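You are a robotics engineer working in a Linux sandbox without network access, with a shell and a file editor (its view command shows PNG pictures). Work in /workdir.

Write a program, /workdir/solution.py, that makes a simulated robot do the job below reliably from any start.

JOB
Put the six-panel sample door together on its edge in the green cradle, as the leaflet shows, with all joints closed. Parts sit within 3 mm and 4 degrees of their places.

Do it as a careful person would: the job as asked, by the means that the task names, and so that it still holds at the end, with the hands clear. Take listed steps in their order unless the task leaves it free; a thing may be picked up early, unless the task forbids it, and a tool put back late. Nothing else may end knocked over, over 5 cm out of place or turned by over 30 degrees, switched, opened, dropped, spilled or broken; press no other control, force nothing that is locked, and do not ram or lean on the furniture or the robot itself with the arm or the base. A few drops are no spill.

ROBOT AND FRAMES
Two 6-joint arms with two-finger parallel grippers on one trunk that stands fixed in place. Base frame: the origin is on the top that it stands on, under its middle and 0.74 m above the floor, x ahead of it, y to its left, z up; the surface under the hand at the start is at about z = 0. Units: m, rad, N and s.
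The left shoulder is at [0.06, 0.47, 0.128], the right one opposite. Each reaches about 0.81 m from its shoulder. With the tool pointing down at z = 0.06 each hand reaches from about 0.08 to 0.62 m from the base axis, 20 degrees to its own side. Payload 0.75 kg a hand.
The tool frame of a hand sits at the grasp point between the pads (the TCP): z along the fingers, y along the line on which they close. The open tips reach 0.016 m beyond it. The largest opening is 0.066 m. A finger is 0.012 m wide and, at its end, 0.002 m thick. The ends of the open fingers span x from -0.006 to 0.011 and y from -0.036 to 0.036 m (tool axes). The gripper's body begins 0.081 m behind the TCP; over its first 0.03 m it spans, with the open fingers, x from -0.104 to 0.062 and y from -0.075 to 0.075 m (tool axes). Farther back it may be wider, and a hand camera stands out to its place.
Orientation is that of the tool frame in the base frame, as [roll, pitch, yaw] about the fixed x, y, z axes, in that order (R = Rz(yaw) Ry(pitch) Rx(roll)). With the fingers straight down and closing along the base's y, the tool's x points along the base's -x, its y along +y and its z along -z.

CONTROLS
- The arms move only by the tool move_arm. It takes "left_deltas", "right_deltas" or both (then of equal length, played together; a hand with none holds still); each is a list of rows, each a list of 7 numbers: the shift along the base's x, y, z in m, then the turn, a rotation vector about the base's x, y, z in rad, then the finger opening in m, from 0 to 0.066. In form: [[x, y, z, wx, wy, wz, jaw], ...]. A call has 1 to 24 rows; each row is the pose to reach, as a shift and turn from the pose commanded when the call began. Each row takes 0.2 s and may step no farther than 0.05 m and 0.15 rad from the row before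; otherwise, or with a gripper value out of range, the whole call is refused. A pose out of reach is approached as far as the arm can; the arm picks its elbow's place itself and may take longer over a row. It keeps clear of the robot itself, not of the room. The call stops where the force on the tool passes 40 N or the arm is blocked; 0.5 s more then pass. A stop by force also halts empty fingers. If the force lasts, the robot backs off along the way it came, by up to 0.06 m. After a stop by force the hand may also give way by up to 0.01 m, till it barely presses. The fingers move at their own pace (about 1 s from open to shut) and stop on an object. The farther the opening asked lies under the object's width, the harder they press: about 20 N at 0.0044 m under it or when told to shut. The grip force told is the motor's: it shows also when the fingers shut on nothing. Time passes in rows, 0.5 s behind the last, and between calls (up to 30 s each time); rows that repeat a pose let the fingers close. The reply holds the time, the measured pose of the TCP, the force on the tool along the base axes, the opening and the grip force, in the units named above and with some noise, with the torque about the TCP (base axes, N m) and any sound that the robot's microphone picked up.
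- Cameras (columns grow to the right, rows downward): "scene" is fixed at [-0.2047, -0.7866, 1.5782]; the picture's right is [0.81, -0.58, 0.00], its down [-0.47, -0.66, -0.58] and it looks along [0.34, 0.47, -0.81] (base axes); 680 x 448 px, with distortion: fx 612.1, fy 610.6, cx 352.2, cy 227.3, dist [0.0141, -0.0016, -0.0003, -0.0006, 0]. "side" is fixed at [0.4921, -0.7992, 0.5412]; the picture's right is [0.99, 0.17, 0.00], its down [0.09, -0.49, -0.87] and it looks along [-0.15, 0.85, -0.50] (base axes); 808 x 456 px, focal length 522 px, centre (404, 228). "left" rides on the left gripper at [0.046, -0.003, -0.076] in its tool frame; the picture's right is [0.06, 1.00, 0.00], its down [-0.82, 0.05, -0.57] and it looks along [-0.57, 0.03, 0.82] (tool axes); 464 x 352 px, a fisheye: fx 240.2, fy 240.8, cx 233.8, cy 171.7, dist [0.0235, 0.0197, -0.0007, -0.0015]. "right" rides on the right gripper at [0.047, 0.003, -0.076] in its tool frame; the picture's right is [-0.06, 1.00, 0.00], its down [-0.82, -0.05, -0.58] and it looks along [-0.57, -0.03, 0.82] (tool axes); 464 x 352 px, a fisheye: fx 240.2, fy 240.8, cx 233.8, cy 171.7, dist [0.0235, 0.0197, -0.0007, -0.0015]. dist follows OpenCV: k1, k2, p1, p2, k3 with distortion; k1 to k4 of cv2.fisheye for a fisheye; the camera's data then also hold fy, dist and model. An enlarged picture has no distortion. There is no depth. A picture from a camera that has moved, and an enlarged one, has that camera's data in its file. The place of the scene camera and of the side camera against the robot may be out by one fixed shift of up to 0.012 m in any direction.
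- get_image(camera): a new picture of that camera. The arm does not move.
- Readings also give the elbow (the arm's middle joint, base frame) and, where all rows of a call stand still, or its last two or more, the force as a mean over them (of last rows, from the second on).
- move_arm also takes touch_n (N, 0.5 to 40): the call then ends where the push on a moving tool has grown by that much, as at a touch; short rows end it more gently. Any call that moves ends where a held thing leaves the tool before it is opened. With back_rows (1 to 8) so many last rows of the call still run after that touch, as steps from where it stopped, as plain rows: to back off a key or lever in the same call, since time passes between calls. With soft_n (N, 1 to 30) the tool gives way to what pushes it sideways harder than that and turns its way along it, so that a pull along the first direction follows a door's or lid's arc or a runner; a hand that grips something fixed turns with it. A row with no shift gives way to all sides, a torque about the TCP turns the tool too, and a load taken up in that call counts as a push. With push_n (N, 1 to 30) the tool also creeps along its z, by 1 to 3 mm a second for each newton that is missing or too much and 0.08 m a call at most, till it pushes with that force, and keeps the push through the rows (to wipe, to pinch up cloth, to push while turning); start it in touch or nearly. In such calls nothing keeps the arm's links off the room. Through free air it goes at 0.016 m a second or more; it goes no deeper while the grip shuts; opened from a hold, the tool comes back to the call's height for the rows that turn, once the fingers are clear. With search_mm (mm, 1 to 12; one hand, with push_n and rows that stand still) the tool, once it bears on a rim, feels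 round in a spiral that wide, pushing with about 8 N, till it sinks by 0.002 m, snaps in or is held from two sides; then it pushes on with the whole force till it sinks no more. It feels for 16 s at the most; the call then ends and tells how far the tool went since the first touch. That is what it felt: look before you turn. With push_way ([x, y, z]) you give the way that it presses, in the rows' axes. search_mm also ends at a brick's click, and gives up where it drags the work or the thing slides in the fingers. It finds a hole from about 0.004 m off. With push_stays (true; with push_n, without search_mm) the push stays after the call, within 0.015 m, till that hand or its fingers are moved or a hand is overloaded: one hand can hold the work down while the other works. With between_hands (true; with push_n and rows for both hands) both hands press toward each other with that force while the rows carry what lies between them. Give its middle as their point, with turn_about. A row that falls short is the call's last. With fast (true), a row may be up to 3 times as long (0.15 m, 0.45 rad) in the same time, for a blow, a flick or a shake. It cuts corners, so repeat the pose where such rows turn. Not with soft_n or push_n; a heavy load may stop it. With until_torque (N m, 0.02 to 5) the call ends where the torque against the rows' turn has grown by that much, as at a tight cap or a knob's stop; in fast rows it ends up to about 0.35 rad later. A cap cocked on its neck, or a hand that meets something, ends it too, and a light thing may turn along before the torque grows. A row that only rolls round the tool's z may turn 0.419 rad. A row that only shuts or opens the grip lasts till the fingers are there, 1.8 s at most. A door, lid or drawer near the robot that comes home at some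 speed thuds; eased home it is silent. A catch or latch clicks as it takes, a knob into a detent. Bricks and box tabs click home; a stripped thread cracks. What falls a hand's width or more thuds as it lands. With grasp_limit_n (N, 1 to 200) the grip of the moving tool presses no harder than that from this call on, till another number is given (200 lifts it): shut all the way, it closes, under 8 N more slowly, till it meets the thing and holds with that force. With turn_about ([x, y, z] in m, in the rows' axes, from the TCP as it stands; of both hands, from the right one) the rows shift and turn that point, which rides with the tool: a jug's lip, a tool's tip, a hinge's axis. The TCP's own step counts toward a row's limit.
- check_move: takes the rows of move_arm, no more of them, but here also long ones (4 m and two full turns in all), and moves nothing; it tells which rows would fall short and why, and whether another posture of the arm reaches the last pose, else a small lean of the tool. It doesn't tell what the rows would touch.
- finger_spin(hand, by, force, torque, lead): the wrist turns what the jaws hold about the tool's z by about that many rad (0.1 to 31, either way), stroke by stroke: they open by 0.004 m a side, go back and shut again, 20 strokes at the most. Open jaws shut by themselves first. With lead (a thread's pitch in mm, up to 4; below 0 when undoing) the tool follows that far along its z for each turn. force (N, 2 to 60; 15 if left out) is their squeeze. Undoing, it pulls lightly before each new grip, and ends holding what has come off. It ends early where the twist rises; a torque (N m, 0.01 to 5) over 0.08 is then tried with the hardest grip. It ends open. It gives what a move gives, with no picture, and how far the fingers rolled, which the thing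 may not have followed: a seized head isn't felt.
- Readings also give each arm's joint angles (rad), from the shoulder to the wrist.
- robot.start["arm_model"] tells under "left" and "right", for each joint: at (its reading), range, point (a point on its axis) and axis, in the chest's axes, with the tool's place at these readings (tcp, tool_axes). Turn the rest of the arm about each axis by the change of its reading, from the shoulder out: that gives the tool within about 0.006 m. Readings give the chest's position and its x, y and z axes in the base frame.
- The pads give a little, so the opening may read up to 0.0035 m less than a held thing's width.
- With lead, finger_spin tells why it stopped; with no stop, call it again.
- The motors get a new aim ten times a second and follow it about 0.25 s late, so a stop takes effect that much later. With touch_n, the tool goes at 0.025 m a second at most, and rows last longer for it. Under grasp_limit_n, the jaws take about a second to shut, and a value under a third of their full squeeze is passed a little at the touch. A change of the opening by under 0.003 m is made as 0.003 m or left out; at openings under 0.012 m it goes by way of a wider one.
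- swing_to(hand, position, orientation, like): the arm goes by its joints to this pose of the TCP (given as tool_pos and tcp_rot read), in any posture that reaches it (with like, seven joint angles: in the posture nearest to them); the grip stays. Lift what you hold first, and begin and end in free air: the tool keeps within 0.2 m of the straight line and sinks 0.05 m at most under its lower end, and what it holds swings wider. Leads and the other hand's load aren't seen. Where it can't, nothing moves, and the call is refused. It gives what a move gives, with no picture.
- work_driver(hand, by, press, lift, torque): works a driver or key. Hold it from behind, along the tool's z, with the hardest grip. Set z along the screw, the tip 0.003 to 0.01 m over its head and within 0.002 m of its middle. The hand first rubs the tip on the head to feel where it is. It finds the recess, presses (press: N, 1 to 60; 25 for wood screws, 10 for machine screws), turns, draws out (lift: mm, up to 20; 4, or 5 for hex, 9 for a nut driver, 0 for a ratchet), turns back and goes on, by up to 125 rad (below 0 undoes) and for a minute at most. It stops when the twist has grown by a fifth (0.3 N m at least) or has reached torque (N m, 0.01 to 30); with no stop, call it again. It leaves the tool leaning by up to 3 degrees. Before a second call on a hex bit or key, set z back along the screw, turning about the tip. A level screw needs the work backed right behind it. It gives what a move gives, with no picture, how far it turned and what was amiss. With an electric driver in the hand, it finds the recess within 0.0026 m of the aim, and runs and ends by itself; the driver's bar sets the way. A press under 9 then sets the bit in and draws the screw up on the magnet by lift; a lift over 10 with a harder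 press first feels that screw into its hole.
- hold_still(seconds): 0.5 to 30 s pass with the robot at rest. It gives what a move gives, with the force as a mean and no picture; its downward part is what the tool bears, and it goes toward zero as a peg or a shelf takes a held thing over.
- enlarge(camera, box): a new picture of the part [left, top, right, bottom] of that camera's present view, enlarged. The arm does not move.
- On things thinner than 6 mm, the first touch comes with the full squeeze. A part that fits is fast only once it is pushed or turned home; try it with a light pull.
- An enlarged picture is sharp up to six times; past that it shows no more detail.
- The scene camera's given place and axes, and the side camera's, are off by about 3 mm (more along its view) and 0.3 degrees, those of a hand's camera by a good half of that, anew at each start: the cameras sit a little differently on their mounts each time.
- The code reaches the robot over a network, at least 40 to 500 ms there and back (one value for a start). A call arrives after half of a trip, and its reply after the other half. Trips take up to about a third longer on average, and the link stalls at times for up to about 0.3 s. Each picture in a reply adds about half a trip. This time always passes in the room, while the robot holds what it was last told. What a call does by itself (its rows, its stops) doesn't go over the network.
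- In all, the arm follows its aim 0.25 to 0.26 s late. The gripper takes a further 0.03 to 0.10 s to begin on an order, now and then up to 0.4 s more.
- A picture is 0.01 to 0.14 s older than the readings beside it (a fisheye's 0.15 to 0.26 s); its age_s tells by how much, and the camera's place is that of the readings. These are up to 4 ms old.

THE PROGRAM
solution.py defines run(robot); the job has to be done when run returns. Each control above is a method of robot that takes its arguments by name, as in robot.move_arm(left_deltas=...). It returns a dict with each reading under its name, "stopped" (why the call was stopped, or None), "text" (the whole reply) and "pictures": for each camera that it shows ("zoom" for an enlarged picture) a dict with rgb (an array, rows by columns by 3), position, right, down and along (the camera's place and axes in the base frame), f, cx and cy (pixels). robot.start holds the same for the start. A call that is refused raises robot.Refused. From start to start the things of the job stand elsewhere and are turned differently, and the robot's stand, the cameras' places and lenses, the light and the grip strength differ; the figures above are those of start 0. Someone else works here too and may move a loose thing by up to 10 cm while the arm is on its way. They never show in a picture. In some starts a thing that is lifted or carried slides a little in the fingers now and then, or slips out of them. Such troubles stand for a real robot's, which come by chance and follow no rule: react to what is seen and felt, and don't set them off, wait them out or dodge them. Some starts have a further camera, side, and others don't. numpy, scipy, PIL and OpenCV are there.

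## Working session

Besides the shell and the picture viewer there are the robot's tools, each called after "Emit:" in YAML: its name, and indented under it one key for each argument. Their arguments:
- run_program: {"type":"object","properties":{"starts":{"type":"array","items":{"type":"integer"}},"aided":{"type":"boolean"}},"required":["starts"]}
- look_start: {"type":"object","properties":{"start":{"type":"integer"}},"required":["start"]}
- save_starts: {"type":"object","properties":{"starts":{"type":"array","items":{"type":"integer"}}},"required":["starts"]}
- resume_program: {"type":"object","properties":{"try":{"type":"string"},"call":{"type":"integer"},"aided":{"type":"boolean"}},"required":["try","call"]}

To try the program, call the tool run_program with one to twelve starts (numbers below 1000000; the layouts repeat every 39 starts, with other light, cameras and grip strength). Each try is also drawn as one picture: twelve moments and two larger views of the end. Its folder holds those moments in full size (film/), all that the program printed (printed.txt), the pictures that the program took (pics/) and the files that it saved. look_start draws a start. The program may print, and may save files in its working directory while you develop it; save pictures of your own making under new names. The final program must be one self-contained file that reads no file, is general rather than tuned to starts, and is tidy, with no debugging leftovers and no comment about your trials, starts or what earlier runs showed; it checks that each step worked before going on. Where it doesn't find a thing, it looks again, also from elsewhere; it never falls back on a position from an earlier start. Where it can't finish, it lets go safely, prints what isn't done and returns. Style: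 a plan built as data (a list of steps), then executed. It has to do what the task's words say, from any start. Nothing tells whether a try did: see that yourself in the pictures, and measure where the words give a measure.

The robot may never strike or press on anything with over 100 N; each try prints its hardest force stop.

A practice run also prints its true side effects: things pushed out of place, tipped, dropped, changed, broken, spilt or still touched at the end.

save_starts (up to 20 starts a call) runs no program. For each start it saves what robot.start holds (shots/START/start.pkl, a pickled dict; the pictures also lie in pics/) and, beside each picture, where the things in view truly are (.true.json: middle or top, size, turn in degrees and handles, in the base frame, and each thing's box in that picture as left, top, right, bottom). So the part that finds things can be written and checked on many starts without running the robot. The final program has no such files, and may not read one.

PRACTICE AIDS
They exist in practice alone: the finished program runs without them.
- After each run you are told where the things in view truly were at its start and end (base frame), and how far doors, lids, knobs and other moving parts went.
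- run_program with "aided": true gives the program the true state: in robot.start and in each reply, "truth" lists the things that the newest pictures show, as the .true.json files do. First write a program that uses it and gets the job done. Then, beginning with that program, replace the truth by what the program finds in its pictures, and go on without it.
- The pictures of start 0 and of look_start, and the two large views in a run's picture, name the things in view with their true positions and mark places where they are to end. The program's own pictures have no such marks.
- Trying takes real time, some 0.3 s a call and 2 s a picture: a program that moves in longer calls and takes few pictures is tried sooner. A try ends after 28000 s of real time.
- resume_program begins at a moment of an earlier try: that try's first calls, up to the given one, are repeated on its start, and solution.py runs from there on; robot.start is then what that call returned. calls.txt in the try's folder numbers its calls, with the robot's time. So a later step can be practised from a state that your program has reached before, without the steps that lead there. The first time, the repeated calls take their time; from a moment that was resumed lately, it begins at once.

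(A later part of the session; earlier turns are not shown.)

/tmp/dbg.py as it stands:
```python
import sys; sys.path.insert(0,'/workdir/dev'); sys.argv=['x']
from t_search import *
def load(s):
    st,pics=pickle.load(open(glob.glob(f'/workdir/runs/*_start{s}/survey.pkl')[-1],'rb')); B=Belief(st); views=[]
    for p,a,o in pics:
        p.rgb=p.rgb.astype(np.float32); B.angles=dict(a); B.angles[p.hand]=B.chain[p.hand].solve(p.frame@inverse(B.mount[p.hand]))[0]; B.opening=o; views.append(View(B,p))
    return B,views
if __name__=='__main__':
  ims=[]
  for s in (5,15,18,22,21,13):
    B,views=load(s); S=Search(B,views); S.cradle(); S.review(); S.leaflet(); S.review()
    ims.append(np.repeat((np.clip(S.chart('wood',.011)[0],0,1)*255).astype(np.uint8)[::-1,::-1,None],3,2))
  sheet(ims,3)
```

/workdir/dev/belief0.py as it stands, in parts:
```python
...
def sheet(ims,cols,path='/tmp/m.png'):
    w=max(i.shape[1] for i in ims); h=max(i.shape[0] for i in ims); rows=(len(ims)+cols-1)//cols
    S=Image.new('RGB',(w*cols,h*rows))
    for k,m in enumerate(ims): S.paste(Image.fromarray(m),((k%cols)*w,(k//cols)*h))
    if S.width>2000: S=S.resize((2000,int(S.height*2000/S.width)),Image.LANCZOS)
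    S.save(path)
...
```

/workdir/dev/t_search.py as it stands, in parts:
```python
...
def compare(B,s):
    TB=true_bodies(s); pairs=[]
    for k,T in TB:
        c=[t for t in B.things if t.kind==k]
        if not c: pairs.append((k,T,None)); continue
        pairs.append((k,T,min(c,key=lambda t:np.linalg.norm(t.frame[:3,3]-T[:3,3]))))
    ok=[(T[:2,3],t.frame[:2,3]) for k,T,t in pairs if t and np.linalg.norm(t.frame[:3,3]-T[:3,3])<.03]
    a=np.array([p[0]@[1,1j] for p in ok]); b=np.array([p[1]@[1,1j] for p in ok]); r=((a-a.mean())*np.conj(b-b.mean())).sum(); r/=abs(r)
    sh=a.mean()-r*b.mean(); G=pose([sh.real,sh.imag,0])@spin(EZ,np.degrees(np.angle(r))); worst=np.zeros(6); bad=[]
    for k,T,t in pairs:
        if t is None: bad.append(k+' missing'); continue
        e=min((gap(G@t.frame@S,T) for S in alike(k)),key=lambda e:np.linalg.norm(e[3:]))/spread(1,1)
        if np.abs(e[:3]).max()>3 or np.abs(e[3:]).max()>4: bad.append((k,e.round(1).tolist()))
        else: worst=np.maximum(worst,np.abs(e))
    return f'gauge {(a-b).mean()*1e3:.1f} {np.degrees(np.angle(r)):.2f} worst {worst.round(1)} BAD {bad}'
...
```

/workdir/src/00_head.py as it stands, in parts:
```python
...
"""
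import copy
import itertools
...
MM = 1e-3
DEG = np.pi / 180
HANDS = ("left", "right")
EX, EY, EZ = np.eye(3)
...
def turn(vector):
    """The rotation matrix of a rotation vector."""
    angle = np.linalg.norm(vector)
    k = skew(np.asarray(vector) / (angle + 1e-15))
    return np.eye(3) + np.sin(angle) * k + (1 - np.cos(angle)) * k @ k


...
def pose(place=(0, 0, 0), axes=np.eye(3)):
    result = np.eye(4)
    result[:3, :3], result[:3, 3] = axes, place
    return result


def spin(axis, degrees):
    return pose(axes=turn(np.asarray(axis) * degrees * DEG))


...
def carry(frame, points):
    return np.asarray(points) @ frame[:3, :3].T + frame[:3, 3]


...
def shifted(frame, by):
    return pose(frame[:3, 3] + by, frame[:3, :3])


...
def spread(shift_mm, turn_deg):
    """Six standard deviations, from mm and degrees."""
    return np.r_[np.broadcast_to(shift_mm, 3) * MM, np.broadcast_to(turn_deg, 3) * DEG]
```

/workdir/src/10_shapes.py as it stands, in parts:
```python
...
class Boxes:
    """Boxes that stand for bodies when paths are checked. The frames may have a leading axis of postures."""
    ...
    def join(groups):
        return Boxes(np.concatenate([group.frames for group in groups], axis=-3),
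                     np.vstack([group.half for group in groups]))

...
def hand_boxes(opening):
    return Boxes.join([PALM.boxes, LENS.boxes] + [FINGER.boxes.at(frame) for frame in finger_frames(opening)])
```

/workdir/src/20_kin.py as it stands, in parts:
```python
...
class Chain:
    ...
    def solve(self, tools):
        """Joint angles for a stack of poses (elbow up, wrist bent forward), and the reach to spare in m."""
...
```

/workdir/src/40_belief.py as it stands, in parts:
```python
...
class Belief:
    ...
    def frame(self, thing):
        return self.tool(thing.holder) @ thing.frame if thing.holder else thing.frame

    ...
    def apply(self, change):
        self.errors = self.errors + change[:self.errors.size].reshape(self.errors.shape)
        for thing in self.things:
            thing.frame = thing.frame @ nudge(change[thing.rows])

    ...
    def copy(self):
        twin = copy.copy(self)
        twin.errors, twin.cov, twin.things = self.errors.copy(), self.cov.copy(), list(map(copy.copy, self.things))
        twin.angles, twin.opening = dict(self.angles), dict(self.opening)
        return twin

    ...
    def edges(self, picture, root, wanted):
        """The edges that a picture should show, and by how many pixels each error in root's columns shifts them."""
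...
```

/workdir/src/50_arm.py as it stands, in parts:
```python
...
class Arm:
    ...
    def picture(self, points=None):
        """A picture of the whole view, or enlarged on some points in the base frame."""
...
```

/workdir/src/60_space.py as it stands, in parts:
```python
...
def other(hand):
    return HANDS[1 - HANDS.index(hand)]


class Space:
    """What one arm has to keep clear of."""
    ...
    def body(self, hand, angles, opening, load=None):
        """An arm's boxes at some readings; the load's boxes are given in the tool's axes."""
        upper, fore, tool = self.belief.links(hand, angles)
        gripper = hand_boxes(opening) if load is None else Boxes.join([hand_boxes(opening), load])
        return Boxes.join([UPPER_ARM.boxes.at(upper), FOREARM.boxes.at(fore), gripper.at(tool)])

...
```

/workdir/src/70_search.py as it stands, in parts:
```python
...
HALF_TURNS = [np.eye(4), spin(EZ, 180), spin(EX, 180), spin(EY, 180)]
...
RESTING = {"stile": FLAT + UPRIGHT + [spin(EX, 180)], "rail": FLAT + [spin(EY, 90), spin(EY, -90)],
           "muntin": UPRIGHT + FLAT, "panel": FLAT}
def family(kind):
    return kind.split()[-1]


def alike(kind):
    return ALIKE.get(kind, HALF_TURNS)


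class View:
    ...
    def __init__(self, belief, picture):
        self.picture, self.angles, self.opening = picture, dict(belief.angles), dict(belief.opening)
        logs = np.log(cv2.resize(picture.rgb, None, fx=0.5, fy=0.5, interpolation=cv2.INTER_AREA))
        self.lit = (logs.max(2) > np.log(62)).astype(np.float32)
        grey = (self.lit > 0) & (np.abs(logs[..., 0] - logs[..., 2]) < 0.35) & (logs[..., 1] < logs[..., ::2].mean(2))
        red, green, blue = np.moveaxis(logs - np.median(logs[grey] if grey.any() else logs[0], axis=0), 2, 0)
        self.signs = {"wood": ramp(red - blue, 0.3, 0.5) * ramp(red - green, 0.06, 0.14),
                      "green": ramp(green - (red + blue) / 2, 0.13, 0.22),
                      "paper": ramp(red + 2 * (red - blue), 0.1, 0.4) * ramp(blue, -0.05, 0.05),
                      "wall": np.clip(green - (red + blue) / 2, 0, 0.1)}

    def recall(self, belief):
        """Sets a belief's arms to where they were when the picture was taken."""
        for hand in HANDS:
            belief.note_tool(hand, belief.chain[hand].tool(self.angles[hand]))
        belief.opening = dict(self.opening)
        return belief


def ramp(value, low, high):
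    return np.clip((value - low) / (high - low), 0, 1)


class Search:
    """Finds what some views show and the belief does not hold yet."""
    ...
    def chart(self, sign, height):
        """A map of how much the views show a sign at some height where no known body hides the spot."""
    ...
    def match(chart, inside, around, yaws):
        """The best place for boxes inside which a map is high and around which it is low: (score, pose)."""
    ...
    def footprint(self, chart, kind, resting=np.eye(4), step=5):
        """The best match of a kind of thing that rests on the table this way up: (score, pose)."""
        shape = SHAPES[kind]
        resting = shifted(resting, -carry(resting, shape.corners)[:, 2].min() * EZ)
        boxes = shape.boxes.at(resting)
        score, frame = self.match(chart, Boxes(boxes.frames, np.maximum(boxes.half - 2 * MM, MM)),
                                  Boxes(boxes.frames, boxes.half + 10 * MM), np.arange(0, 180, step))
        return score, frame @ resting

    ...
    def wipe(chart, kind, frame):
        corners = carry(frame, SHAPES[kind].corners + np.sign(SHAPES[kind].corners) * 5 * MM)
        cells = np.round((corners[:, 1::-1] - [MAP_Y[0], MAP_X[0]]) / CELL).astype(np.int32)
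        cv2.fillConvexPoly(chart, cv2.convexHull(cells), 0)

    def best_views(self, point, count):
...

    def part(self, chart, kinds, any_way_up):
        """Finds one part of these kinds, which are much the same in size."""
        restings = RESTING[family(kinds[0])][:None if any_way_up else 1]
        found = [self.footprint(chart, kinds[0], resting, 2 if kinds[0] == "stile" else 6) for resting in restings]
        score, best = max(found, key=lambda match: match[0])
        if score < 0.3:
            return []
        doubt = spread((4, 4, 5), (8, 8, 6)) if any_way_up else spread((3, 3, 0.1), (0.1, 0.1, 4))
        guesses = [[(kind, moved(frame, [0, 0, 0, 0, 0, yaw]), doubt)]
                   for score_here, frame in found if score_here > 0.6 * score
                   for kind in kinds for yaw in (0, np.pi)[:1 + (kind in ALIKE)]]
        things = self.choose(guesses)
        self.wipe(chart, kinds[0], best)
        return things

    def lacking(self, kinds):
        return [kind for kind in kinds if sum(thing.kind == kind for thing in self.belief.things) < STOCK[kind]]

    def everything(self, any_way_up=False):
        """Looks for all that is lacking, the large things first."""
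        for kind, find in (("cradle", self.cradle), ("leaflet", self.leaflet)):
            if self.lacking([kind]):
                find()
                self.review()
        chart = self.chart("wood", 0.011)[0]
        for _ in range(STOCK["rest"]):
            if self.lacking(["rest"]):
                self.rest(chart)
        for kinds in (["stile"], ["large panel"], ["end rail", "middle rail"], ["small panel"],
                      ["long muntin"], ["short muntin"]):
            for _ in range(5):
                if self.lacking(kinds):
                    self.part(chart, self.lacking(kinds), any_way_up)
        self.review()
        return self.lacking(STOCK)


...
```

View /tmp/m.png

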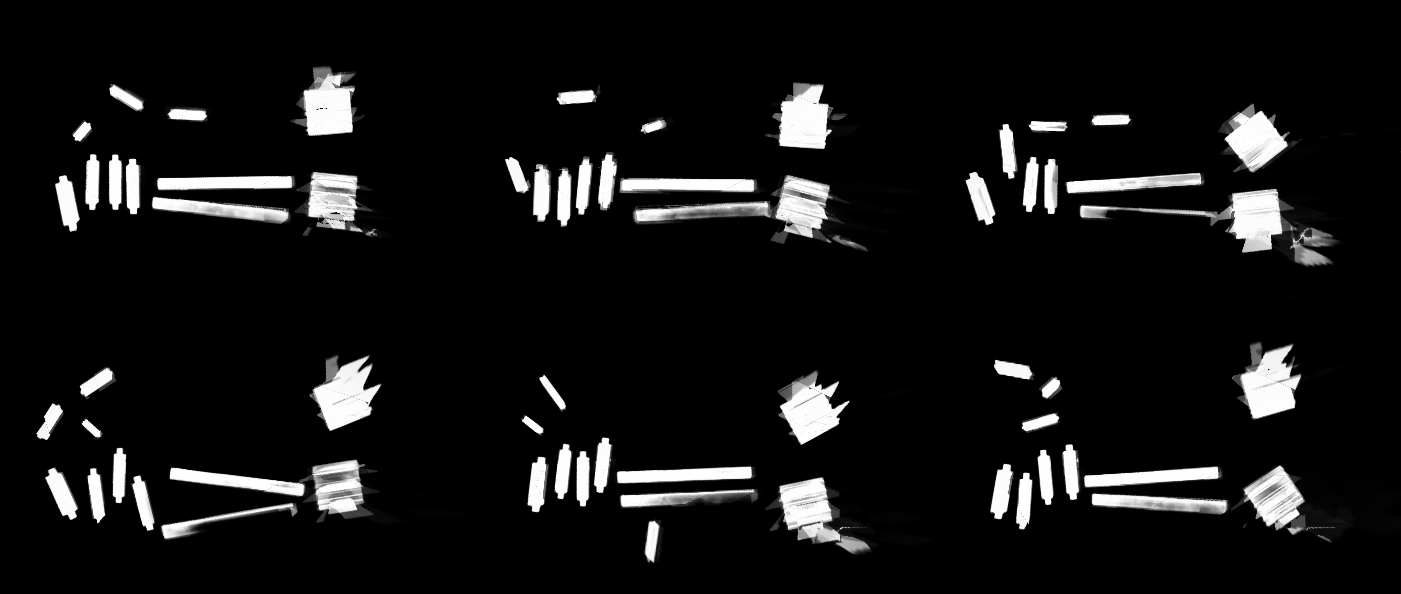

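```bash
cd /workdir; cat > /tmp/dbg2.py <<'E'
import sys; sys.path.insert(0,'/tmp')
from dbg import *
def choose(self, guesses, count=4):
        views, best = self.best_views(guesses[0][0][1][:3, 3], count), None
        print('views',[self.views.index(v) for v in views])
        for guess in guesses:
            trial, evidence = self.belief.copy(), 0.0
            things = [trial.add(*entry) for entry in guess]
            wanted = [trial.things.index(thing) for thing in things]; L=[]
            for view in views:
                fit = view.recall(trial).fit(view.picture, wanted)
                if fit and max(fit.support.values(), default=0) > 0.4:
                    trial.apply(fit.change)
                    trial.cov = fit.cov
            for view in views:
                fit = view.recall(trial).fit(view.picture, wanted)
                evidence += fit.score - np.where(fit.edges.mixed, 0.25, 0.14).sum() if fit else 0
                if fit: L.append((round(fit.score,1),len(fit.matched),int(fit.edges.mixed.sum()),round(fit.matched.mean(),2)))
            if len(guess)==1: print('  ',guess[0][0],guess[0][1][:2,3]*1e3,round(evidence,1),[tuple(map(float,l)) for l in L])
            if best is None or evidence > best[0]:
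                best = (evidence, [(thing.kind, thing.frame, entry[2]) for thing, entry in zip(things, guess)])
        return [self.belief.add(*entry) for entry in best[1]] if best[0] > 0 else []
Search.choose=choose
B,views=load(5); S=Search(B,views); S.everything()
E
python /tmp/dbg2.py
```

```text
views [13, 11, 12, 0]
views [10, 13, 9, 1]
views [8, 0, 9, 1]
   stile [312.  26.] 142.1 [(57.4, 94.0, 94.0, 0.94), (52.2, 90.0, 90.0, 0.94), (77.4, 128.0, 120.0, 0.94), (58.2, 118.0, 86.0, 0.9)]
   stile [312.  26.] 113.8 [(32.1, 52.0, 52.0, 0.95), (52.0, 90.0, 90.0, 0.94), (61.2, 102.0, 94.0, 0.94), (50.9, 96.0, 81.0, 0.92)]
views [9, 7, 2, 1]
   stile [231.  41.] 73.9 [(45.5, 80.0, 55.0, 0.93), (12.0, 24.0, 20.0, 0.91), (31.9, 66.0, 66.0, 0.9), (42.8, 89.0, 60.0, 0.9)]
   stile [231.  41.] 63.6 [(34.5, 55.0, 55.0, 0.95), (16.7, 32.0, 28.0, 0.92), (31.8, 66.0, 66.0, 0.9), (34.0, 64.0, 60.0, 0.92)]
views [7, 3, 4, 0]
   end rail [312. 353.] 17.0 [(15.9, 59.0, 58.0, 0.66), (26.4, 67.0, 55.0, 0.82), (13.0, 33.0, 33.0, 0.87)]
   end rail [312. 353.] 21.0 [(24.9, 80.0, 58.0, 0.72), (23.3, 62.0, 50.0, 0.82), (12.6, 32.0, 32.0, 0.88)]
   middle rail [312. 353.] 45.6 [(31.1, 59.0, 58.0, 0.89), (32.1, 60.0, 47.0, 0.92), (18.8, 33.0, 33.0, 0.93)]
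views [7, 4, 3, 0]
   end rail [312. 422.] 22.2 [(13.7, 35.0, 35.0, 0.81), (24.3, 66.0, 52.0, 0.82), (21.3, 60.0, 46.0, 0.81)]
   end rail [312. 422.] 15.6 [(13.7, 35.0, 35.0, 0.81), (18.8, 52.0, 52.0, 0.8), (16.7, 47.0, 47.0, 0.8)]
   middle rail [312. 422.] 43.6 [(20.1, 37.0, 37.0, 0.92), (28.4, 49.0, 49.0, 0.93), (28.1, 46.0, 46.0, 0.94)]
views [7, 4, 3, 0]
   end rail [300. 302.] 35.5 [(30.0, 53.0, 53.0, 0.93), (15.3, 31.0, 31.0, 0.91), (22.5, 45.0, 45.0, 0.91)]
   end rail [300. 302.] 40.5 [(37.7, 72.0, 53.0, 0.92), (15.2, 31.0, 31.0, 0.91), (22.4, 45.0, 45.0, 0.91)]
views [6, 1, 0, 8]
   end rail [516. 137.] -28.2 [(2.3, 63.0, 48.0, 0.11), (1.3, 51.0, 36.0, 0.08), (0.6, 22.0, 16.0, 0.12), (3.8, 28.0, 21.0, 0.36)]
   end rail [516. 137.] -23.0 [(2.0, 52.0, 52.0, 0.09), (0.3, 34.0, 34.0, 0.02), (2.5, 16.0, 16.0, 0.45), (2.8, 21.0, 20.0, 0.44)]
views [6, 5, 7, 8]
   end rail [567. 323.] -18.5 [(9.7, 61.0, 34.0, 0.37), (0.0, 40.0, 40.0, 0.0), (-1.2, 19.0, 19.0, 0.34)]
   end rail [567. 323.] -21.5 [(4.7, 61.0, 35.0, 0.19), (4.0, 53.0, 40.0, 0.18), (-0.9, 23.0, 17.0, 0.41)]
views [10, 13, 9, 1]
   long muntin [ 183. -316.] -0.6 [(6.3, 16.0, 12.0, 0.63), (-1.7, 9.0, 3.0, 0.28)]
views [4, 3, 0, 1]
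   long muntin [216. 479.] -11.7 [(3.5, 52.0, 20.0, 0.16), (3.3, 48.0, 21.0, 0.19)]
views [4, 3, 0, 1]
   long muntin [234. 509.] -5.1 [(8.3, 58.0, 25.0, 0.28), (8.9, 60.0, 27.0, 0.31)]
views [11, 12, 0, 7]
   long muntin [ 615. -295.] 0.0 []
views [4, 3, 0, 1]
   long muntin [312. 503.] -13.7 [(2.1, 37.0, 26.0, 0.14), (5.0, 68.0, 29.0, 0.19)]
views [5, 4, 7, 8]
   short muntin [465. 452.] 24.2 [(15.9, 33.0, 22.0, 0.85), (22.0, 44.0, 23.0, 0.89), (3.9, 10.0, 5.0, 0.8)]
```

```bash
cd /workdir; cat > /tmp/dbg3.py <<'E'
import sys; sys.path.insert(0,'/tmp')
from dbg import *
T=json.load(open('dev/truth0.json'))
for s in (0,3,5,8,12,13,15,21,22,27,33):
    B=pickle.load(open(f'dev/beliefs/{s}.pkl','rb')); o=[]
    for t in T[str(s)]:
        k=KIND.get(t['name'],t['name'])
        if k in('stile','end rail'):
            b=min((b for b in B.things if b.kind==k),key=lambda b:np.linalg.norm(b.frame[:3,3]-t['centre']))
            g=b.frame[:3,2 if k=='stile' else 0]
            o.append(f"{k[0]} {t['yaw']:.0f}->{np.degrees(np.arctan2(g[1],g[0])):.0f}")
    print(s,o)
E
python /tmp/dbg3.py
```

```text
0 ['s -96->174', 's -95->-4', 'e -93->-93', 'e -109->-109']
3 ['s -78->-169', 's -87->2', 'e -101->-102', 'e -85->94']
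5 ['s -96->174', 's -90->-179', 'e -89->-89', 'e -78->-89']
8 ['s -78->-169', 's -91->179', 'e -84->95', 'e -90->89']
12 ['s -92->177', 's -87->3', 'e -91->-91', 'e -88->91']
13 ['s -93->176', 's -86->4', 'e -85->-85', 'e -99->81']
15 ['s -87->-177', 's -90->180', 'e -94->-95', 'e -90->-95']
21 ['s -88->-178', 's -88->2', 'e -96->-96', 'e -96->-96']
22 ['s -80->-170', 's -97->173', 'e -75->-76', 'e -64->-115']
27 ['s -107->-18', 's -90->-1', 'e -88->91', 'e -89->90']
33 ['s -106->164', 's -92->179', 'e -91->90', 'e -77->-76']
```

```bash
cd /workdir; cat > /tmp/dbg4.py <<'E'
import sys; sys.path.insert(0,'/tmp')
from dbg import *
T=json.load(open('dev/truth0.json'))
import collections
d=collections.defaultdict(list)
for s in T:
    for t in T[s]: d[t['name']].append(round(t['yaw']))
for k in d: print(k,min(d[k]),max(d[k]))
ims=[]
for s in (5,27,0):
    B,views=load(s)
    for i in (1,9,3,7): ims.append(np.clip(views[i].picture.rgb,0,255).astype(np.uint8))
sheet(ims,4)
E
python /tmp/dbg4.py
```

```text
door stile -107 -77
end rail -128 -64
middle rail -106 -72
long muntin -177 176
short muntin -179 157
large door panel -121 -52
small door panel -121 -52
panel rest -121 -52
door leaflet -98 -87
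```

View /tmp/m.png

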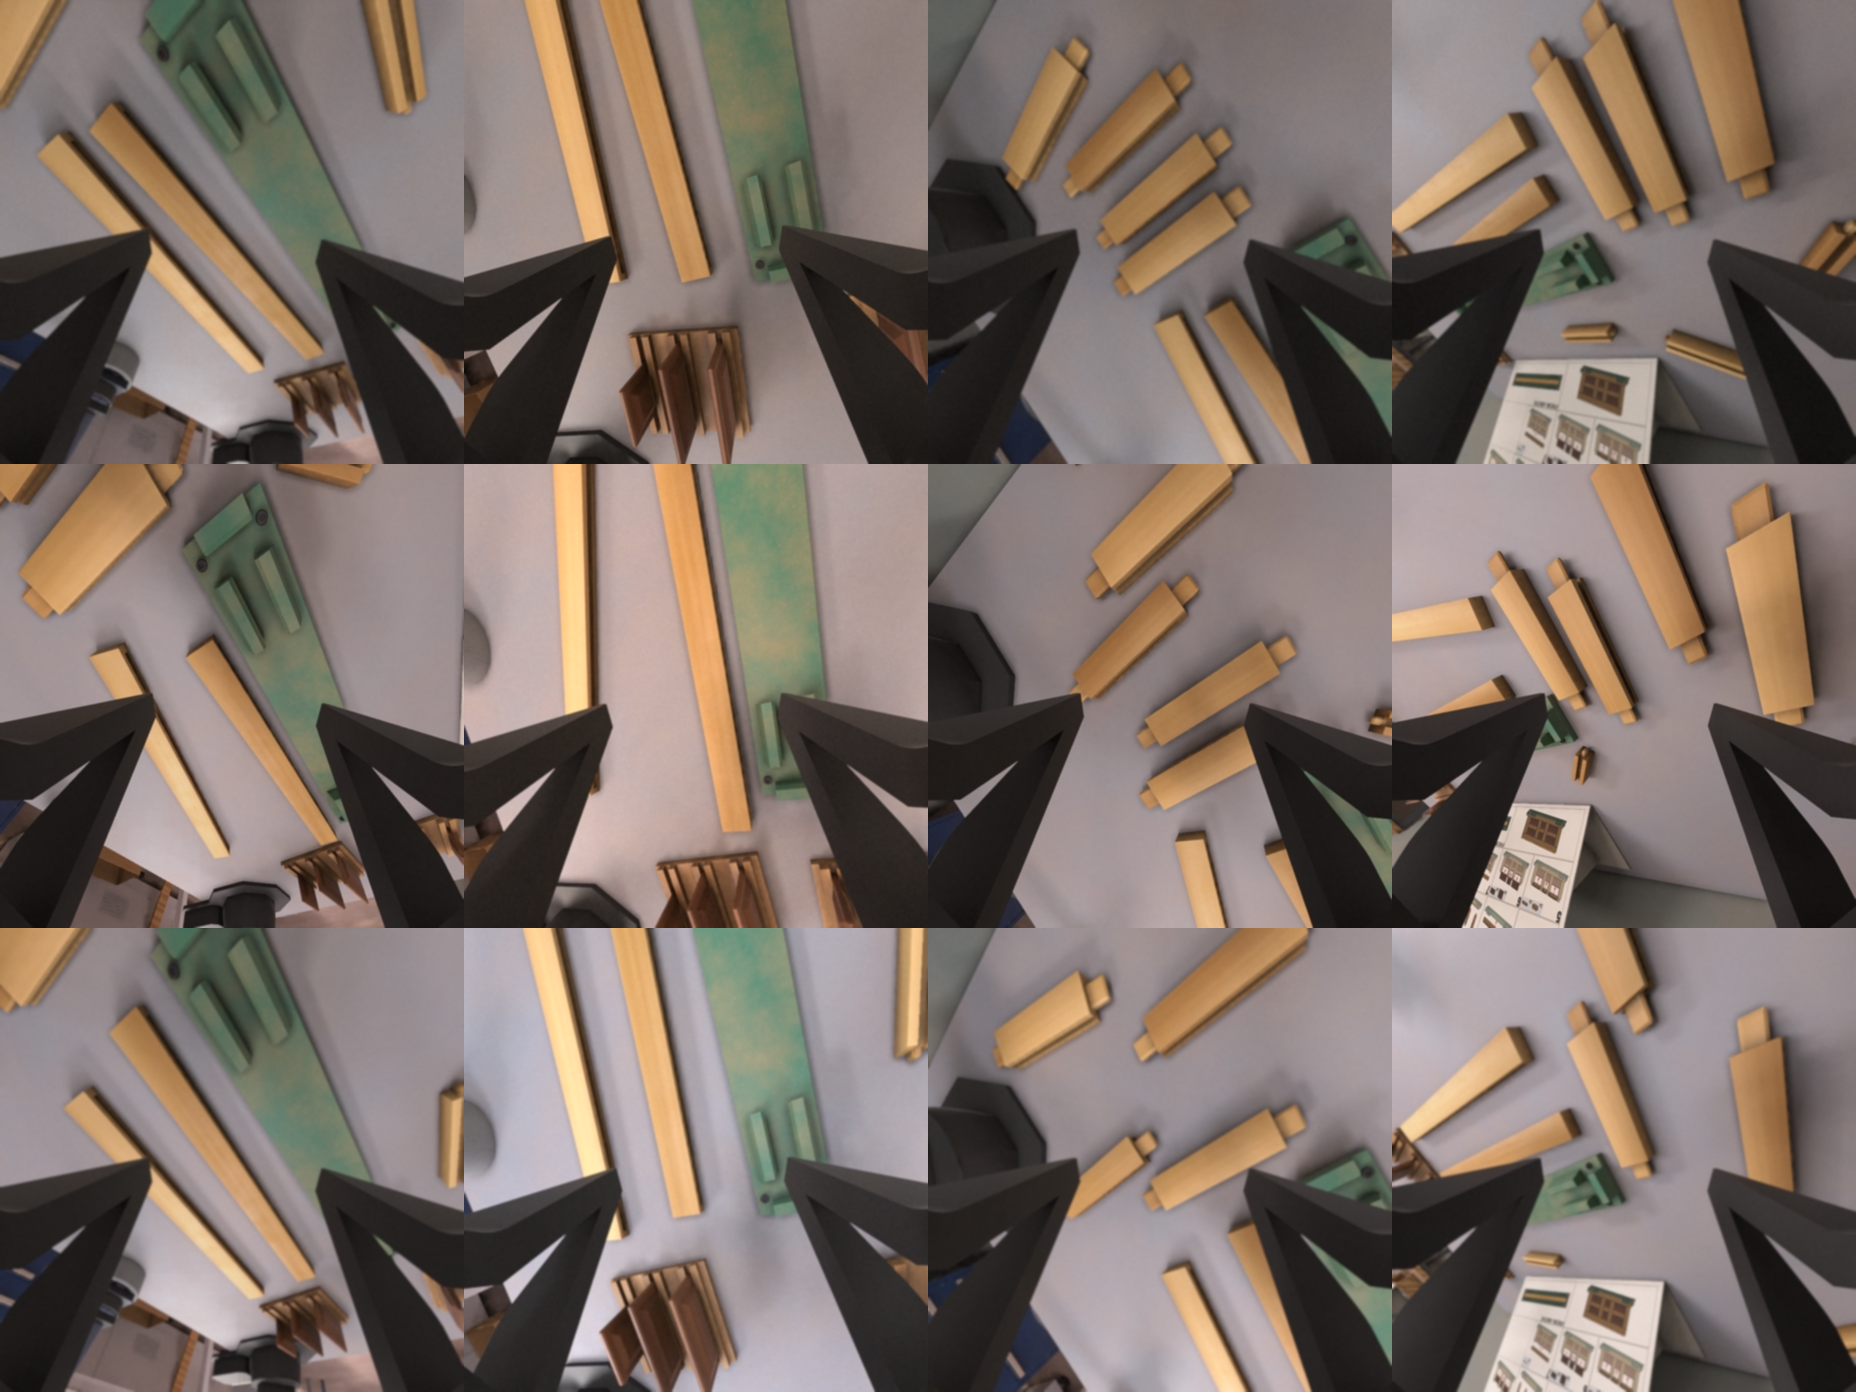

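```bash
cd /workdir; python - <<'E'
import re
p='src/70_search.py'; s=open(p).read()
s=s.replace('''        self.signs = {"wood": ramp(red - blue, 0.3, 0.5) * ramp(red - green, 0.06, 0.14),''',
'''        glare = ramp(logs[..., 0], np.log(240), np.log(252))
        self.signs = {"wood": ramp(red - blue + 0.15 * glare, 0.3, 0.5) * ramp(red - green + 0.25 * glare, 0.06, 0.14),''')
s=s.replace('''Boxes(boxes.frames, np.maximum(boxes.half - 2 * MM, MM)),
                                  Boxes(boxes.frames, boxes.half + 10 * MM)''','''Boxes(boxes.frames, boxes.half + 2 * MM),
                                  Boxes(boxes.frames, boxes.half + 14 * MM)''')
a=s.index('    def part(self'); b=s.index('    def lacking')
s=s[:a]+'''    def parts(self, chart, kinds, any_way_up):
        """Finds the lacking parts of these kinds, which are much the same in size, and wipes them off the map."""
        untried = chart.copy()
        doubt = spread((4, 4, 5), (8, 8, 6)) if any_way_up else spread((3, 3, 0.1), (0.1, 0.1, 4))
        for _ in range(8):
            if not self.lacking(kinds):
                return
            found = [self.footprint(untried, kinds[0], resting, 2 if kinds[0] == "stile" else 6)
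                     for resting in RESTING[family(kinds[0])][:None if any_way_up else 1]]
            best, place = max(found, key=lambda match: match[0])
            if best < 0.3:
                return
            for thing in self.choose([[(kind, frame, doubt)] for score, frame in found if score > 0.6 * best
                                      for kind in self.lacking(kinds)]):
                self.wipe(chart, thing.kind, thing.frame)
            self.wipe(untried, kinds[0], place)

'''+s[b:]
s=s.replace('''        for kinds in (["stile"], ["large panel"], ["end rail", "middle rail"], ["small panel"],
                      ["long muntin"], ["short muntin"]):
            for _ in range(5):
                if self.lacking(kinds):
                    self.part(chart, self.lacking(kinds), any_way_up)
''','''        chart = self.chart("wood", 0.011)[0]
        for kinds in (["stile"], ["end rail", "middle rail"], ["large panel"], ["long muntin"],
                      ["small panel"], ["short muntin"]):
            self.parts(chart, kinds, any_way_up)
''')
open(p,'w').write(s)
p='dev/t_search.py'; s=open(p).read()
s=s.replace("for S in alike(k))","for S in HALF_TURNS)")
open(p,'w').write(s)
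E
(python dev/t_search.py "[0,3,5,8,12,13]" > /tmp/a.txt 2>&1 &  python dev/t_search.py "[15,18,21,22,27,33]" > /tmp/b.txt 2>&1; wait); cat /tmp/a.txt /tmp/b.txt | sed 's/leaf.*gauge/gauge/'
```

```text
0 12 [] [783. 626.] gauge 0.0-1.2j -0.70 worst [2.7 3.  2.1 2.9 3.9 2.5] BAD [('short muntin', [-0.9, -15.3, -0.0, -0.0, -0.0, 0.0])]
3 11 [] [789. 575.] gauge 1.8+3.7j 1.04 worst [1.1 1.8 2.5 1.1 3.2 0.8] BAD []
5 12 [] [786. 629.] gauge -2.8-2.7j -0.44 worst [1.7 2.2 2.  1.9 1.7 0.6] BAD [('large panel', [3.2, 6.3, -1.6, 0.9, -0.4, 0.1]), ('large panel', [0.7, -0.9, -3.0, -0.5, -0.5, 0.3])]
8 11 [] [789. 572.] gauge -1.2+3.3j 0.33 worst [1.7 2.3 2.5 1.7 2.  1.3] BAD []
12 12 [] [783. 569.] gauge 4.6+4.1j 0.30 worst [1.5 2.3 2.7 2.5 2.1 1.8] BAD [('large panel', [0.8, 3.0, 0.8, 4.0, -0.6, 0.9])]
13 11 [] [786. 626.] gauge -1.5-0.4j -0.04 worst [2.1 2.  1.  3.  1.8 2.1] BAD []
15 12 [] [780. 632.] gauge 3.0+1.6j 0.05 worst [1.3 1.4 1.2 1.7 1.6 1.2] BAD [('long muntin', [-2.8, 4.2, -0.0, 0.0, 0.0, 0.0]), ('large panel', [1.6, 1.5, -2.6, 1.1, -4.2, 1.2]), ('large panel', [0.6, -0.6, -3.4, -2.5, -0.8, 0.8])]
18 12 ['short muntin'] [792. 665.] gauge -4.5+3.6j 0.05 worst [1.  1.4 0.1 0.1 0.1 0.6] BAD [('stile', [1.0, -4.9, 0.0, -0.1, 0.1, 0.4]), ('stile', [0.6, -5.0, -0.0, -0.1, -0.0, 0.6]), ('end rail', [-0.7, -5.4, -0.1, 0.0, 0.0, -0.0]), ('middle rail', [-1.0, -5.1, -0.0, 0.0, -0.0, 0.5]), ('middle rail', [-0.5, -5.0, -0.0, -0.0, 0.0, 0.2]), ('end rail', [-0.1, -7.6, -0.0, -0.0, 0.0, 0.7]), ('long muntin', [-0.8, -4.3, -0.0, 0.0, -0.1, -0.2]), 'short muntin missing', ('long muntin', [-1.7, -4.9, -0.0, 0.0, -0.0, -0.1]), ('large panel', [2.0, 11.2, -1.7, -1.7, -2.0, 1.0]), ('small panel', [5.6, 9.4, 0.0, -0.8, 0.2, -0.4]), ('large panel', [1.8, 9.9, -1.6, -0.5, -2.0, -0.6]),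 ('large panel', [-3.2, -1.5, -2.9, 3.0, -4.7, -0.9]), ('small panel', [-5.4, 7.6, 1.0, -0.7, 6.0, 4.3]), ('large panel', [0.4, 13.3, -1.7, -2.1, -0.9, -0.3]), ('rest', [1.0, -6.2, 0.1, 0.0, 0.0, -0.6])]
21 11 [] [783. 629.] gauge -0.3-2.1j -0.15 worst [1.9 1.9 2.3 1.6 1.9 1.4] BAD [('large panel', [2.1, -5.8, -0.8, 3.2, -4.2, 4.8])]
22 12 [] [780. 623.] gauge 5.5+2.6j 0.50 worst [1.8 2.4 2.7 3.8 2.7 1.8] BAD [('long muntin', [-13.4, -121.6, 0.0, -0.0, 0.0, 83.0]), ('short muntin', [40.8, 114.4, -0.0, 0.0, 0.0, -80.8]), ('long muntin', [-3.7, -2.1, -0.0, 0.0, -0.0, 0.0])]
27 11 [] [795. 572.] gauge -4.8+4.0j 0.78 worst [2.4 2.2 1.4 3.6 1.4 1.6] BAD [('large panel', [3.4, 6.1, 0.6, -3.7, -0.3, 1.4]), ('small panel', [0.4, 2.2, -0.9, 4.6, -1.7, -0.5])]
33 11 [] [789. 626.] gauge -3.6-0.4j -0.32 worst [1.8 1.1 2.4 2.3 1.8 1.1] BAD []
```

```bash
cd /workdir; cat > src/80_plan.py <<'E'


# ---------------------------------------------------------------- grips and hand-overs

PAD = np.array([2.5, 0, 8]) * MM        # the middle of the pads in tool axes
JAW_ROOM = 12 * MM                      # jaws open by this much more than a part is wide
BACK = 0.045                            # a hand comes in and leaves along its axis by this much
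HAND_OVER_COST = 4.0
GRIP = np.dtype([("frame", float, (4, 4)), ("width", float), ("cost", float)])

# The flat faces of a part (half sizes, mm), how far from its middle it may be held, and the axes that jaws close along.
FACES = {"stile": ((200, 10, 16), 30, (1, 2)),
         "end rail": ((18, 10, 63), 50, (0, 1)), "middle rail": ((16, 10, 63), 50, (0, 1)),
         "long muntin": ((51.5, 10, 12), 40, (1, 2)), "short muntin": ((27.5, 10, 12), 40, (1, 2)),
         "large panel": ((40.5, 7, 14), 40, (1,)), "small panel": ((16.5, 7, 14), 40, (1,))}


@functools.cache
def all_grips(kind):
    """Poses of the tool in a part's axes. It costs to hold with little of the pads or far from the middle."""
    half, lever, axes = FACES[kind]
    half, grips = np.array(half) * MM, []
    pad = np.array(list(itertools.product(np.linspace(-6, 6, 5), [0], np.linspace(-8, 8, 7)))) * MM
    for axis in axes:
        closing, first = np.eye(3)[axis], np.eye(3)[axis - 1]
        reach = np.minimum(half - 5 * MM, lever * MM) * (1 - closing)
        spots = np.unique(list(itertools.product(*np.linspace(-reach, reach, 5).T)), axis=0)
        for angle, side in itertools.product(range(0, 360, 10), (1, -1)):
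            approach = turn(closing * angle * DEG) @ first
            tool = np.c_[np.cross(side * closing, approach), side * closing, approach]
            bare = (np.abs(spots[:, None] + pad @ tool.T) > half).any(2).mean(1)
            costs = 4 * bare + (np.linalg.norm(spots, axis=1) / (lever * MM)) ** 2
            grips += [(pose(spot - tool @ PAD, tool), 2 * half[axis], cost) for spot, cost in zip(spots, costs)]
    grips = np.array(grips, GRIP).view(np.recarray)
    return grips[Boxes.join([PALM.boxes, LENS.boxes]).at(grips.frame).clearance(SHAPES[kind].boxes) > 10 * MM]


def priced(grips, costs):
    """Those of the grips that are possible, with more costs added."""
    grips = grips.copy()
    grips.cost += costs
    return grips[np.isfinite(grips.cost)]


def tightness(clearance, least):
    return np.where(clearance > least, 2 * np.exp((least - np.maximum(clearance, least)) / (2.5 * MM)), np.inf)


def drawn_back(tools, by=BACK):
    return tools @ pose(-by * EZ)


@dataclass
class Choice:
    """How to hold a part and, if it has to change hands, where and with which grip the other hand takes it."""
    cost: float
    hand: str = None
    grip: np.record = None
    meeting: np.ndarray = None
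    next_grip: np.record = None


class Planner:
    """Finds the cheapest way to get a part to a goal that it enters from above, past some gates."""

    def __init__(self, belief, part, goal, gates):
        self.belief, self.part, self.goal, self.gates = belief, part, goal, gates
        self.space = {hand: Space(belief, hand, [part], other_arm=False) for hand in HANDS}
        self.onward = functools.cache(self.onward)

    def reach(self, hand, tools, widths):
        """The strain and the clearance of an open hand at some poses."""
        angles, strain = self.belief.solve(hand, tools)
        clearance = np.full(len(tools), -1.0)
        for width in np.unique(widths):
            chosen = np.isfinite(strain) & (widths == width)
            if chosen.any():
                clearance[chosen] = self.space[hand].clearance(angles[chosen], width + JAW_ROOM)
        return strain, clearance

    def picks(self, hand):
        """The grips with which a hand can take the part from where it lies and lift it."""
        grips, frame = all_grips(self.part.kind), self.part.frame
        strain, clearance = self.reach(hand, frame @ grips.frame, grips.width)
        grips = priced(grips, np.where(clearance > 2.2 * MM, strain, np.inf))
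        for up, back, least in ((6 * MM, 0, 2 * MM), (0, BACK, 6 * MM), (BACK, 0, 6 * MM)):
            strain, clearance = self.reach(hand, drawn_back(shifted(frame, up * EZ) @ grips.frame, back), grips.width)
            grips = priced(grips, 0.2 * strain + tightness(clearance, least))
        return grips

    def fits(self, hand, frames, widths, margin=3 * MM):
        """For each grip the cost of fitting the part with it, and how high above its goal the hand must let go."""
        costs, let_go = np.zeros(len(frames)), np.full(len(frames), np.inf)
        going = np.arange(len(frames))
        entered = max(self.gates[-1] - 0.02, 0)
        for rise in np.r_[self.gates[0] + 0.03, np.linspace(entered, 0, 1 + int(np.ceil(entered / 0.004)))]:
            strain, clearance = self.reach(hand, shifted(self.goal, rise * EZ) @ frames[going], widths[going])
            if rise >= entered:
                costs[going] += 0.7 * strain + 0.5 * tightness(clearance, margin)
            going = going[clearance > margin]
            let_go[going] = rise
        return costs + let_go / 0.012, let_go

    def best_fits(self, hand, grips, margin=3 * MM):
        """For each grip the least cost of fitting the part, the half turn that gives it, and the height to let go at."""
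        turns = np.array(alike(self.part.kind))
        costs, let_go = np.moveaxis([self.fits(hand, turned @ grips.frame, grips.width, margin) for turned in turns], 1, 0)
        best = costs.argmin(0), np.arange(len(grips))
        return costs[best], turns[best[0]], let_go[best]

    def some(self, grips, count):
        """Cheap grips of several sorts."""
        return grips[np.argsort(grips.cost - 0.6 * self.belief.random.gumbel(size=len(grips)))[:count]]

    def onward(self, hand, hand_overs):
        """Grips of a hand, with the cost of fitting the part after so many hand-overs."""
        grips = all_grips(self.part.kind)
        if hand_overs:
            grips = self.some(grips, 60)
            return priced(grips, self.meetings(hand, grips, self.onward(other(hand), hand_overs - 1))[0].min((0, 2), initial=np.inf))
        grips = self.some(priced(grips, self.fits(hand, grips.frame, grips.width)[0]), 24)
        twins = [np.rec.fromarrays([turned @ grips.frame, grips.width, grips.cost], GRIP) for turned in alike(self.part.kind)]
        return np.concatenate(twins).view(np.recarray)

    def meetings(self, giver, held, taken):
        """The cost of a hand-over and all that follows it, for each pose of the part and each pair of grips."""
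        random, count = self.belief.random, 1200
        poses = np.tile(np.eye(4), (count, 1, 1))
        poses[:, :3, :3] = Rotation.from_quat(random.normal(size=(count, 4))).as_matrix()
        poses[:, :3, 3] = random.uniform([0.2, -0.08, 0.17], [0.38, 0.08, 0.33], (count, 3))
        poses = poses[self.part.shape.boxes.at(poses).clearance(self.space[giver].boxes) > 0.035]
        strains = []
        for hand, grips in ((giver, held), (other(giver), taken)):
            tools = poses[:, None] @ grips.frame
            strain = self.belief.solve(hand, tools)[1] + self.belief.solve(hand, drawn_back(tools))[1]
            strains.append((0.5 * strain + 2 * np.maximum(tools[..., 2, 2] + 0.3, 0)).astype(np.float32))
        room = np.zeros((len(held), len(taken)))
        for (i, grip), width in itertools.product(enumerate(held), np.unique(taken.width)):
            chosen = taken.width == width
            room[i, chosen] = hand_boxes(width + JAW_ROOM).at(taken.frame[chosen]).clearance(
                hand_boxes(grip.width + JAW_ROOM).at(grip.frame))
        pairs = HAND_OVER_COST + tightness(room / 2, 3.5 * MM) + taken.cost
        return strains[0][:, :, None] + strains[1][:, None] + pairs.astype(np.float32), poses

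    def can_meet(self, giver, meeting, held, taken):
        bodies = []
        for hand, grip in ((giver, held), (other(giver), taken)):
            angles = self.belief.solve(hand, np.array([meeting @ grip.frame, drawn_back(meeting @ grip.frame)]))[0]
            if self.space[hand].clearance(angles, grip.width + JAW_ROOM).min() < 0.025:
                return False
            bodies.append([self.space[hand].body(hand, at, grip.width + JAW_ROOM) for at in angles])
        return min(a.clearance(b)[0] for a, b in itertools.product(*bodies)) > 7 * MM

    def choose(self, hand, grips, best, margin=3 * MM):
        """The best choice among these grips of a hand, if it beats the best so far."""
        if not len(grips):
            return best
        many = self.some(grips, 200)
        costs = many.cost + self.best_fits(hand, many, margin)[0]
        if costs.min() < best.cost:
            best = Choice(costs.min(), hand, many[costs.argmin()])
        for hand_overs in (1, 2):
            if best.cost < grips.cost.min() + (HAND_OVER_COST + 2) * hand_overs + 2:
                break
            held, taken = self.some(grips, 40), self.onward(other(hand), hand_overs - 1)
            costs, poses = self.meetings(hand, held, taken)
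            costs += held.cost[:, None].astype(np.float32)
            for _ in range(60 if costs.size else 0):
                m, i, j = np.unravel_index(costs.argmin(), costs.shape)
                if costs[m, i, j] >= best.cost:
                    break
                if self.can_meet(hand, poses[m], held[i], taken[j]):
                    best = Choice(costs[m, i, j], hand, held[i], poses[m], taken[j])
                costs[m] = np.inf
        return best
E
sed -i 's/^import copy$/import copy\nimport functools/' src/00_head.py
cat > src/85_steps.py <<'E'


# ---------------------------------------------------------------- the leaflet's steps

@dataclass
class Step:
    name: str
    kind: str
    place: np.ndarray       # its pose in the cradle's axes
    gates: np.ndarray       # heights above that at which it has to find its way into something
    mates: tuple            # the parts that guide it in


def leaflet_steps():
    def step(name, kind, x, z, gates, mates=(), turned=np.eye(4)):
        return Step(name, kind, pose(np.array([x, 0, z]) * MM) @ turned, np.array(gates) * MM, tuple(mates))

    rails = {"left end rail": -END_RAIL_X, "left middle rail": -MIDDLE_RAIL_X,
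             "right middle rail": MIDDLE_RAIL_X, "right end rail": END_RAIL_X}
    bays = list(zip(("left", "middle", "right"), (-BAY_X, 0, BAY_X), itertools.pairwise(rails)))
    steps = [step("bottom stile", "stile", 0, 28, [21])]
    steps += [step(name, name.split(maxsplit=1)[1], x, 107, [20], ["bottom stile"], spin(EZ, 180 * (x > 0)))
              for name, x in rails.items()]
    steps += [step(f"lower {bay} panel", "large panel" if x else "small panel", x, 69.5, [152.5, 132.5], mates)
              for bay, x, mates in bays]
    steps += [step(f"{bay} muntin", "long muntin" if x else "short muntin", x, 107, [88, 75], mates)
              for bay, x, mates in bays]
    steps += [step(f"upper {bay} panel", "large panel" if x else "small panel", x, 144.5, [77.5, 57.5], mates)
              for bay, x, mates in bays]
    return steps + [step("top stile", "stile", 0, 186, [20], rails, spin(EX, 180))]


PLAN = leaflet_steps()
E
cat > dev/t_plan.py <<'E'
import os; os.environ['OMP_NUM_THREADS']='1'; os.environ['OPENBLAS_NUM_THREADS']='1'
import sys,pickle; sys.path.insert(0,'/workdir/dev')
from belief0 import *
def desc(T): return f"z{np.round(T[:3,2],2)} x{np.round(T[:3,0],1)}"
for s in eval(sys.argv[1]):
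    B=pickle.load(open(f'/workdir/dev/beliefs/{s}.pkl','rb')); cr=[t for t in B.things if t.kind=='cradle'][0]
    for t in B.things:
        if t.kind=='stile' and t.frame[0,2]<0: t.frame=t.frame@spin(EY,180)
        if t.kind=='end rail' and t.frame[1,0]>0: t.frame=t.frame@spin(EZ,180)
    print('start',s,cr.frame[:2,3]*1e3)
    for st in PLAN:
        t0=time.time(); best=Choice(np.inf); goal=cr.frame@st.place; bp=None
        for part in [t for t in B.things if t.kind==st.kind and t.place is None]:
            P=Planner(B,part,goal,st.gates)
            for h in HANDS:
                c=P.choose(h,P.picks(h),best)
                if c is not best: best,bp,BP=c,part,P
        if bp is None: print('  ',st.name,'NO PLAN'); bp=part
        else:
            g=best.grip if best.meeting is None else best.next_grip; h=best.hand if best.meeting is None else other(best.hand)
            c,tu,lg=BP.best_fits(h,np.array([g],GRIP).view(np.recarray))
            print(f"  {st.name:20s} {time.time()-t0:4.1f}s cost {best.cost:5.1f} {best.hand[0]}{'' if best.meeting is None else '>'+h[0]} pick {desc(bp.frame@best.grip.frame)} at {np.round(carry(best.grip.frame,PAD)*1e3)} fit {c[0]:.1f} w{g.width*1e3:.0f} {desc(st.place@tu[0]@g.frame)} at {np.round(carry(tu[0]@g.frame,PAD)*1e3)} letgo {lg[0]*1e3:.0f}",flush=True)
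        bp.frame=goal; bp.place=st.place
E
python dev/t_plan.py "[3]"
```

```text
start 3 [400.99 -33.9 ]
  bottom stile          0.7s cost   6.8 l>r pick z[ 0.01 -0.17 -0.98] x[-0.   1.  -0.2] at [-30.  -3.   0.] fit 0.2 w20 z[-0.5   0.   -0.87] x[ 0.9  0.  -0.5] at [15.  0.  6.] letgo 0
  left end rail         0.3s cost   0.7 l pick z[-0.17  0.04 -0.98] x[-1.   0.2  0.2] at [0. 2. 0.] fit 0.2 w36 z[ 0.    0.98 -0.17] x[ 0.  -0.2 -1. ] at [ 0. -2.  0.] letgo 0
  left middle rail      0.3s cost   0.8 l pick z[-0.17  0.01 -0.98] x[-1.   0.1  0.2] at [ 0. -2.  0.] fit 0.3 w32 z[ 0.    0.98 -0.17] x[ 0.  -0.2 -1. ] at [ 0. -2.  0.] letgo 0
  right middle rail     0.1s cost   1.5 l pick z[-0.17  0.03 -0.98] x[-1.   0.1  0.2] at [ 0. -2.  0.] fit 1.0 w32 z[ 0.    0.98 -0.17] x[-0.  -0.2 -1. ] at [0. 2. 0.] letgo 0
  right end rail        0.4s cost   5.3 l>r pick z[-0.17 -0.01 -0.98] x[-1.  -0.1  0.2] at [  0.   2. -25.] fit 0.1 w20 z[-0.64  0.   -0.77] x[ 0.8 -0.  -0.6] at [ 0.  0. 25.] letgo 0
  lower left panel      4.2s cost   9.6 r pick z[-0.2   0.75 -0.64] x[ 0.1 -0.6 -0.8] at [0. 0. 5.] fit 8.5 w14 z[-0.77  0.   -0.64] x[ 0.6 -0.  -0.8] at [0. 0. 5.] letgo 93
  lower middle panel    0.5s cost   7.9 r pick z[-0.15  0.48 -0.86] x[-0.2  0.8  0.5] at [6. 0. 5.] fit 7.6 w14 z[-0.5   0.   -0.87] x[-0.9  0.   0.5] at [-6.  0.  5.] letgo 85
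  lower right panel     1.1s cost   3.4 r pick z[-0.05  0.19 -0.98] x[-0.2  1.   0.2] at [0. 0. 5.] fit 3.4 w14 z[-0.17  0.   -0.98] x[-1.   0.   0.2] at [0. 0. 5.] letgo 31
  left muntin           0.6s cost   1.3 l pick z[ 0.07  0.33 -0.94] x[0.2 0.9 0.3] at [0. 0. 4.] fit 0.9 w20 z[ 0.34  0.   -0.94] x[0.9 0.  0.3] at [0. 0. 4.] letgo 4
  middle muntin         0.2s cost   2.0 l pick z[ 0.03  0.64 -0.77] x[-0.  -0.8 -0.6] at [-11.   0.   4.] fit 1.0 w20 z[ 0.64  0.   -0.77] x[-0.8  0.  -0.6] at [-11.   0.   4.] letgo 4
  right muntin          0.1s cost   7.1 l pick z[-0.03 -0.87 -0.5 ] x[ 0.   0.5 -0.9] at [0. 0. 7.] fit 5.9 w20 z[ 0.87 -0.   -0.5 ] x[-0.5  0.  -0.9] at [0. 0. 7.] letgo 51
  upper left panel      0.3s cost   3.6 r pick z[ 0.41  0.66 -0.63] x[-0.3 -0.5 -0.8] at [-18.   0.   5.] fit 2.7 w14 z[-0.77  0.   -0.64] x[ 0.6 -0.  -0.8] at [18. -0.  5.] letgo 26
  upper middle panel    0.2s cost   1.9 r pick z[-0.21 -0.43 -0.88] x[-0.5 -0.7  0.5] at [-6.  0.  4.] fit 1.4 w14 z[-0.5   0.   -0.87] x[-0.9  0.   0.5] at [-6.  0.  4.] letgo 11
  upper right panel     0.3s cost   0.4 r pick z[-0.13 -0.3  -0.95] x[-0.5 -0.8  0.3] at [0. 0. 0.] fit 0.3 w14 z[-0.34  0.   -0.94] x[-0.9  0.   0.3] at [0. 0. 0.] letgo 0
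  top stile             0.6s cost   6.4 l>r pick z[ 0.03 -0.17 -0.98] x[-0.2  1.  -0.2] at [-30.  -3.   0.] fit 0.3 w20 z[-0.5  -0.   -0.87] x[ 0.9 -0.  -0.5] at [15.  0.  0.] letgo 0
```

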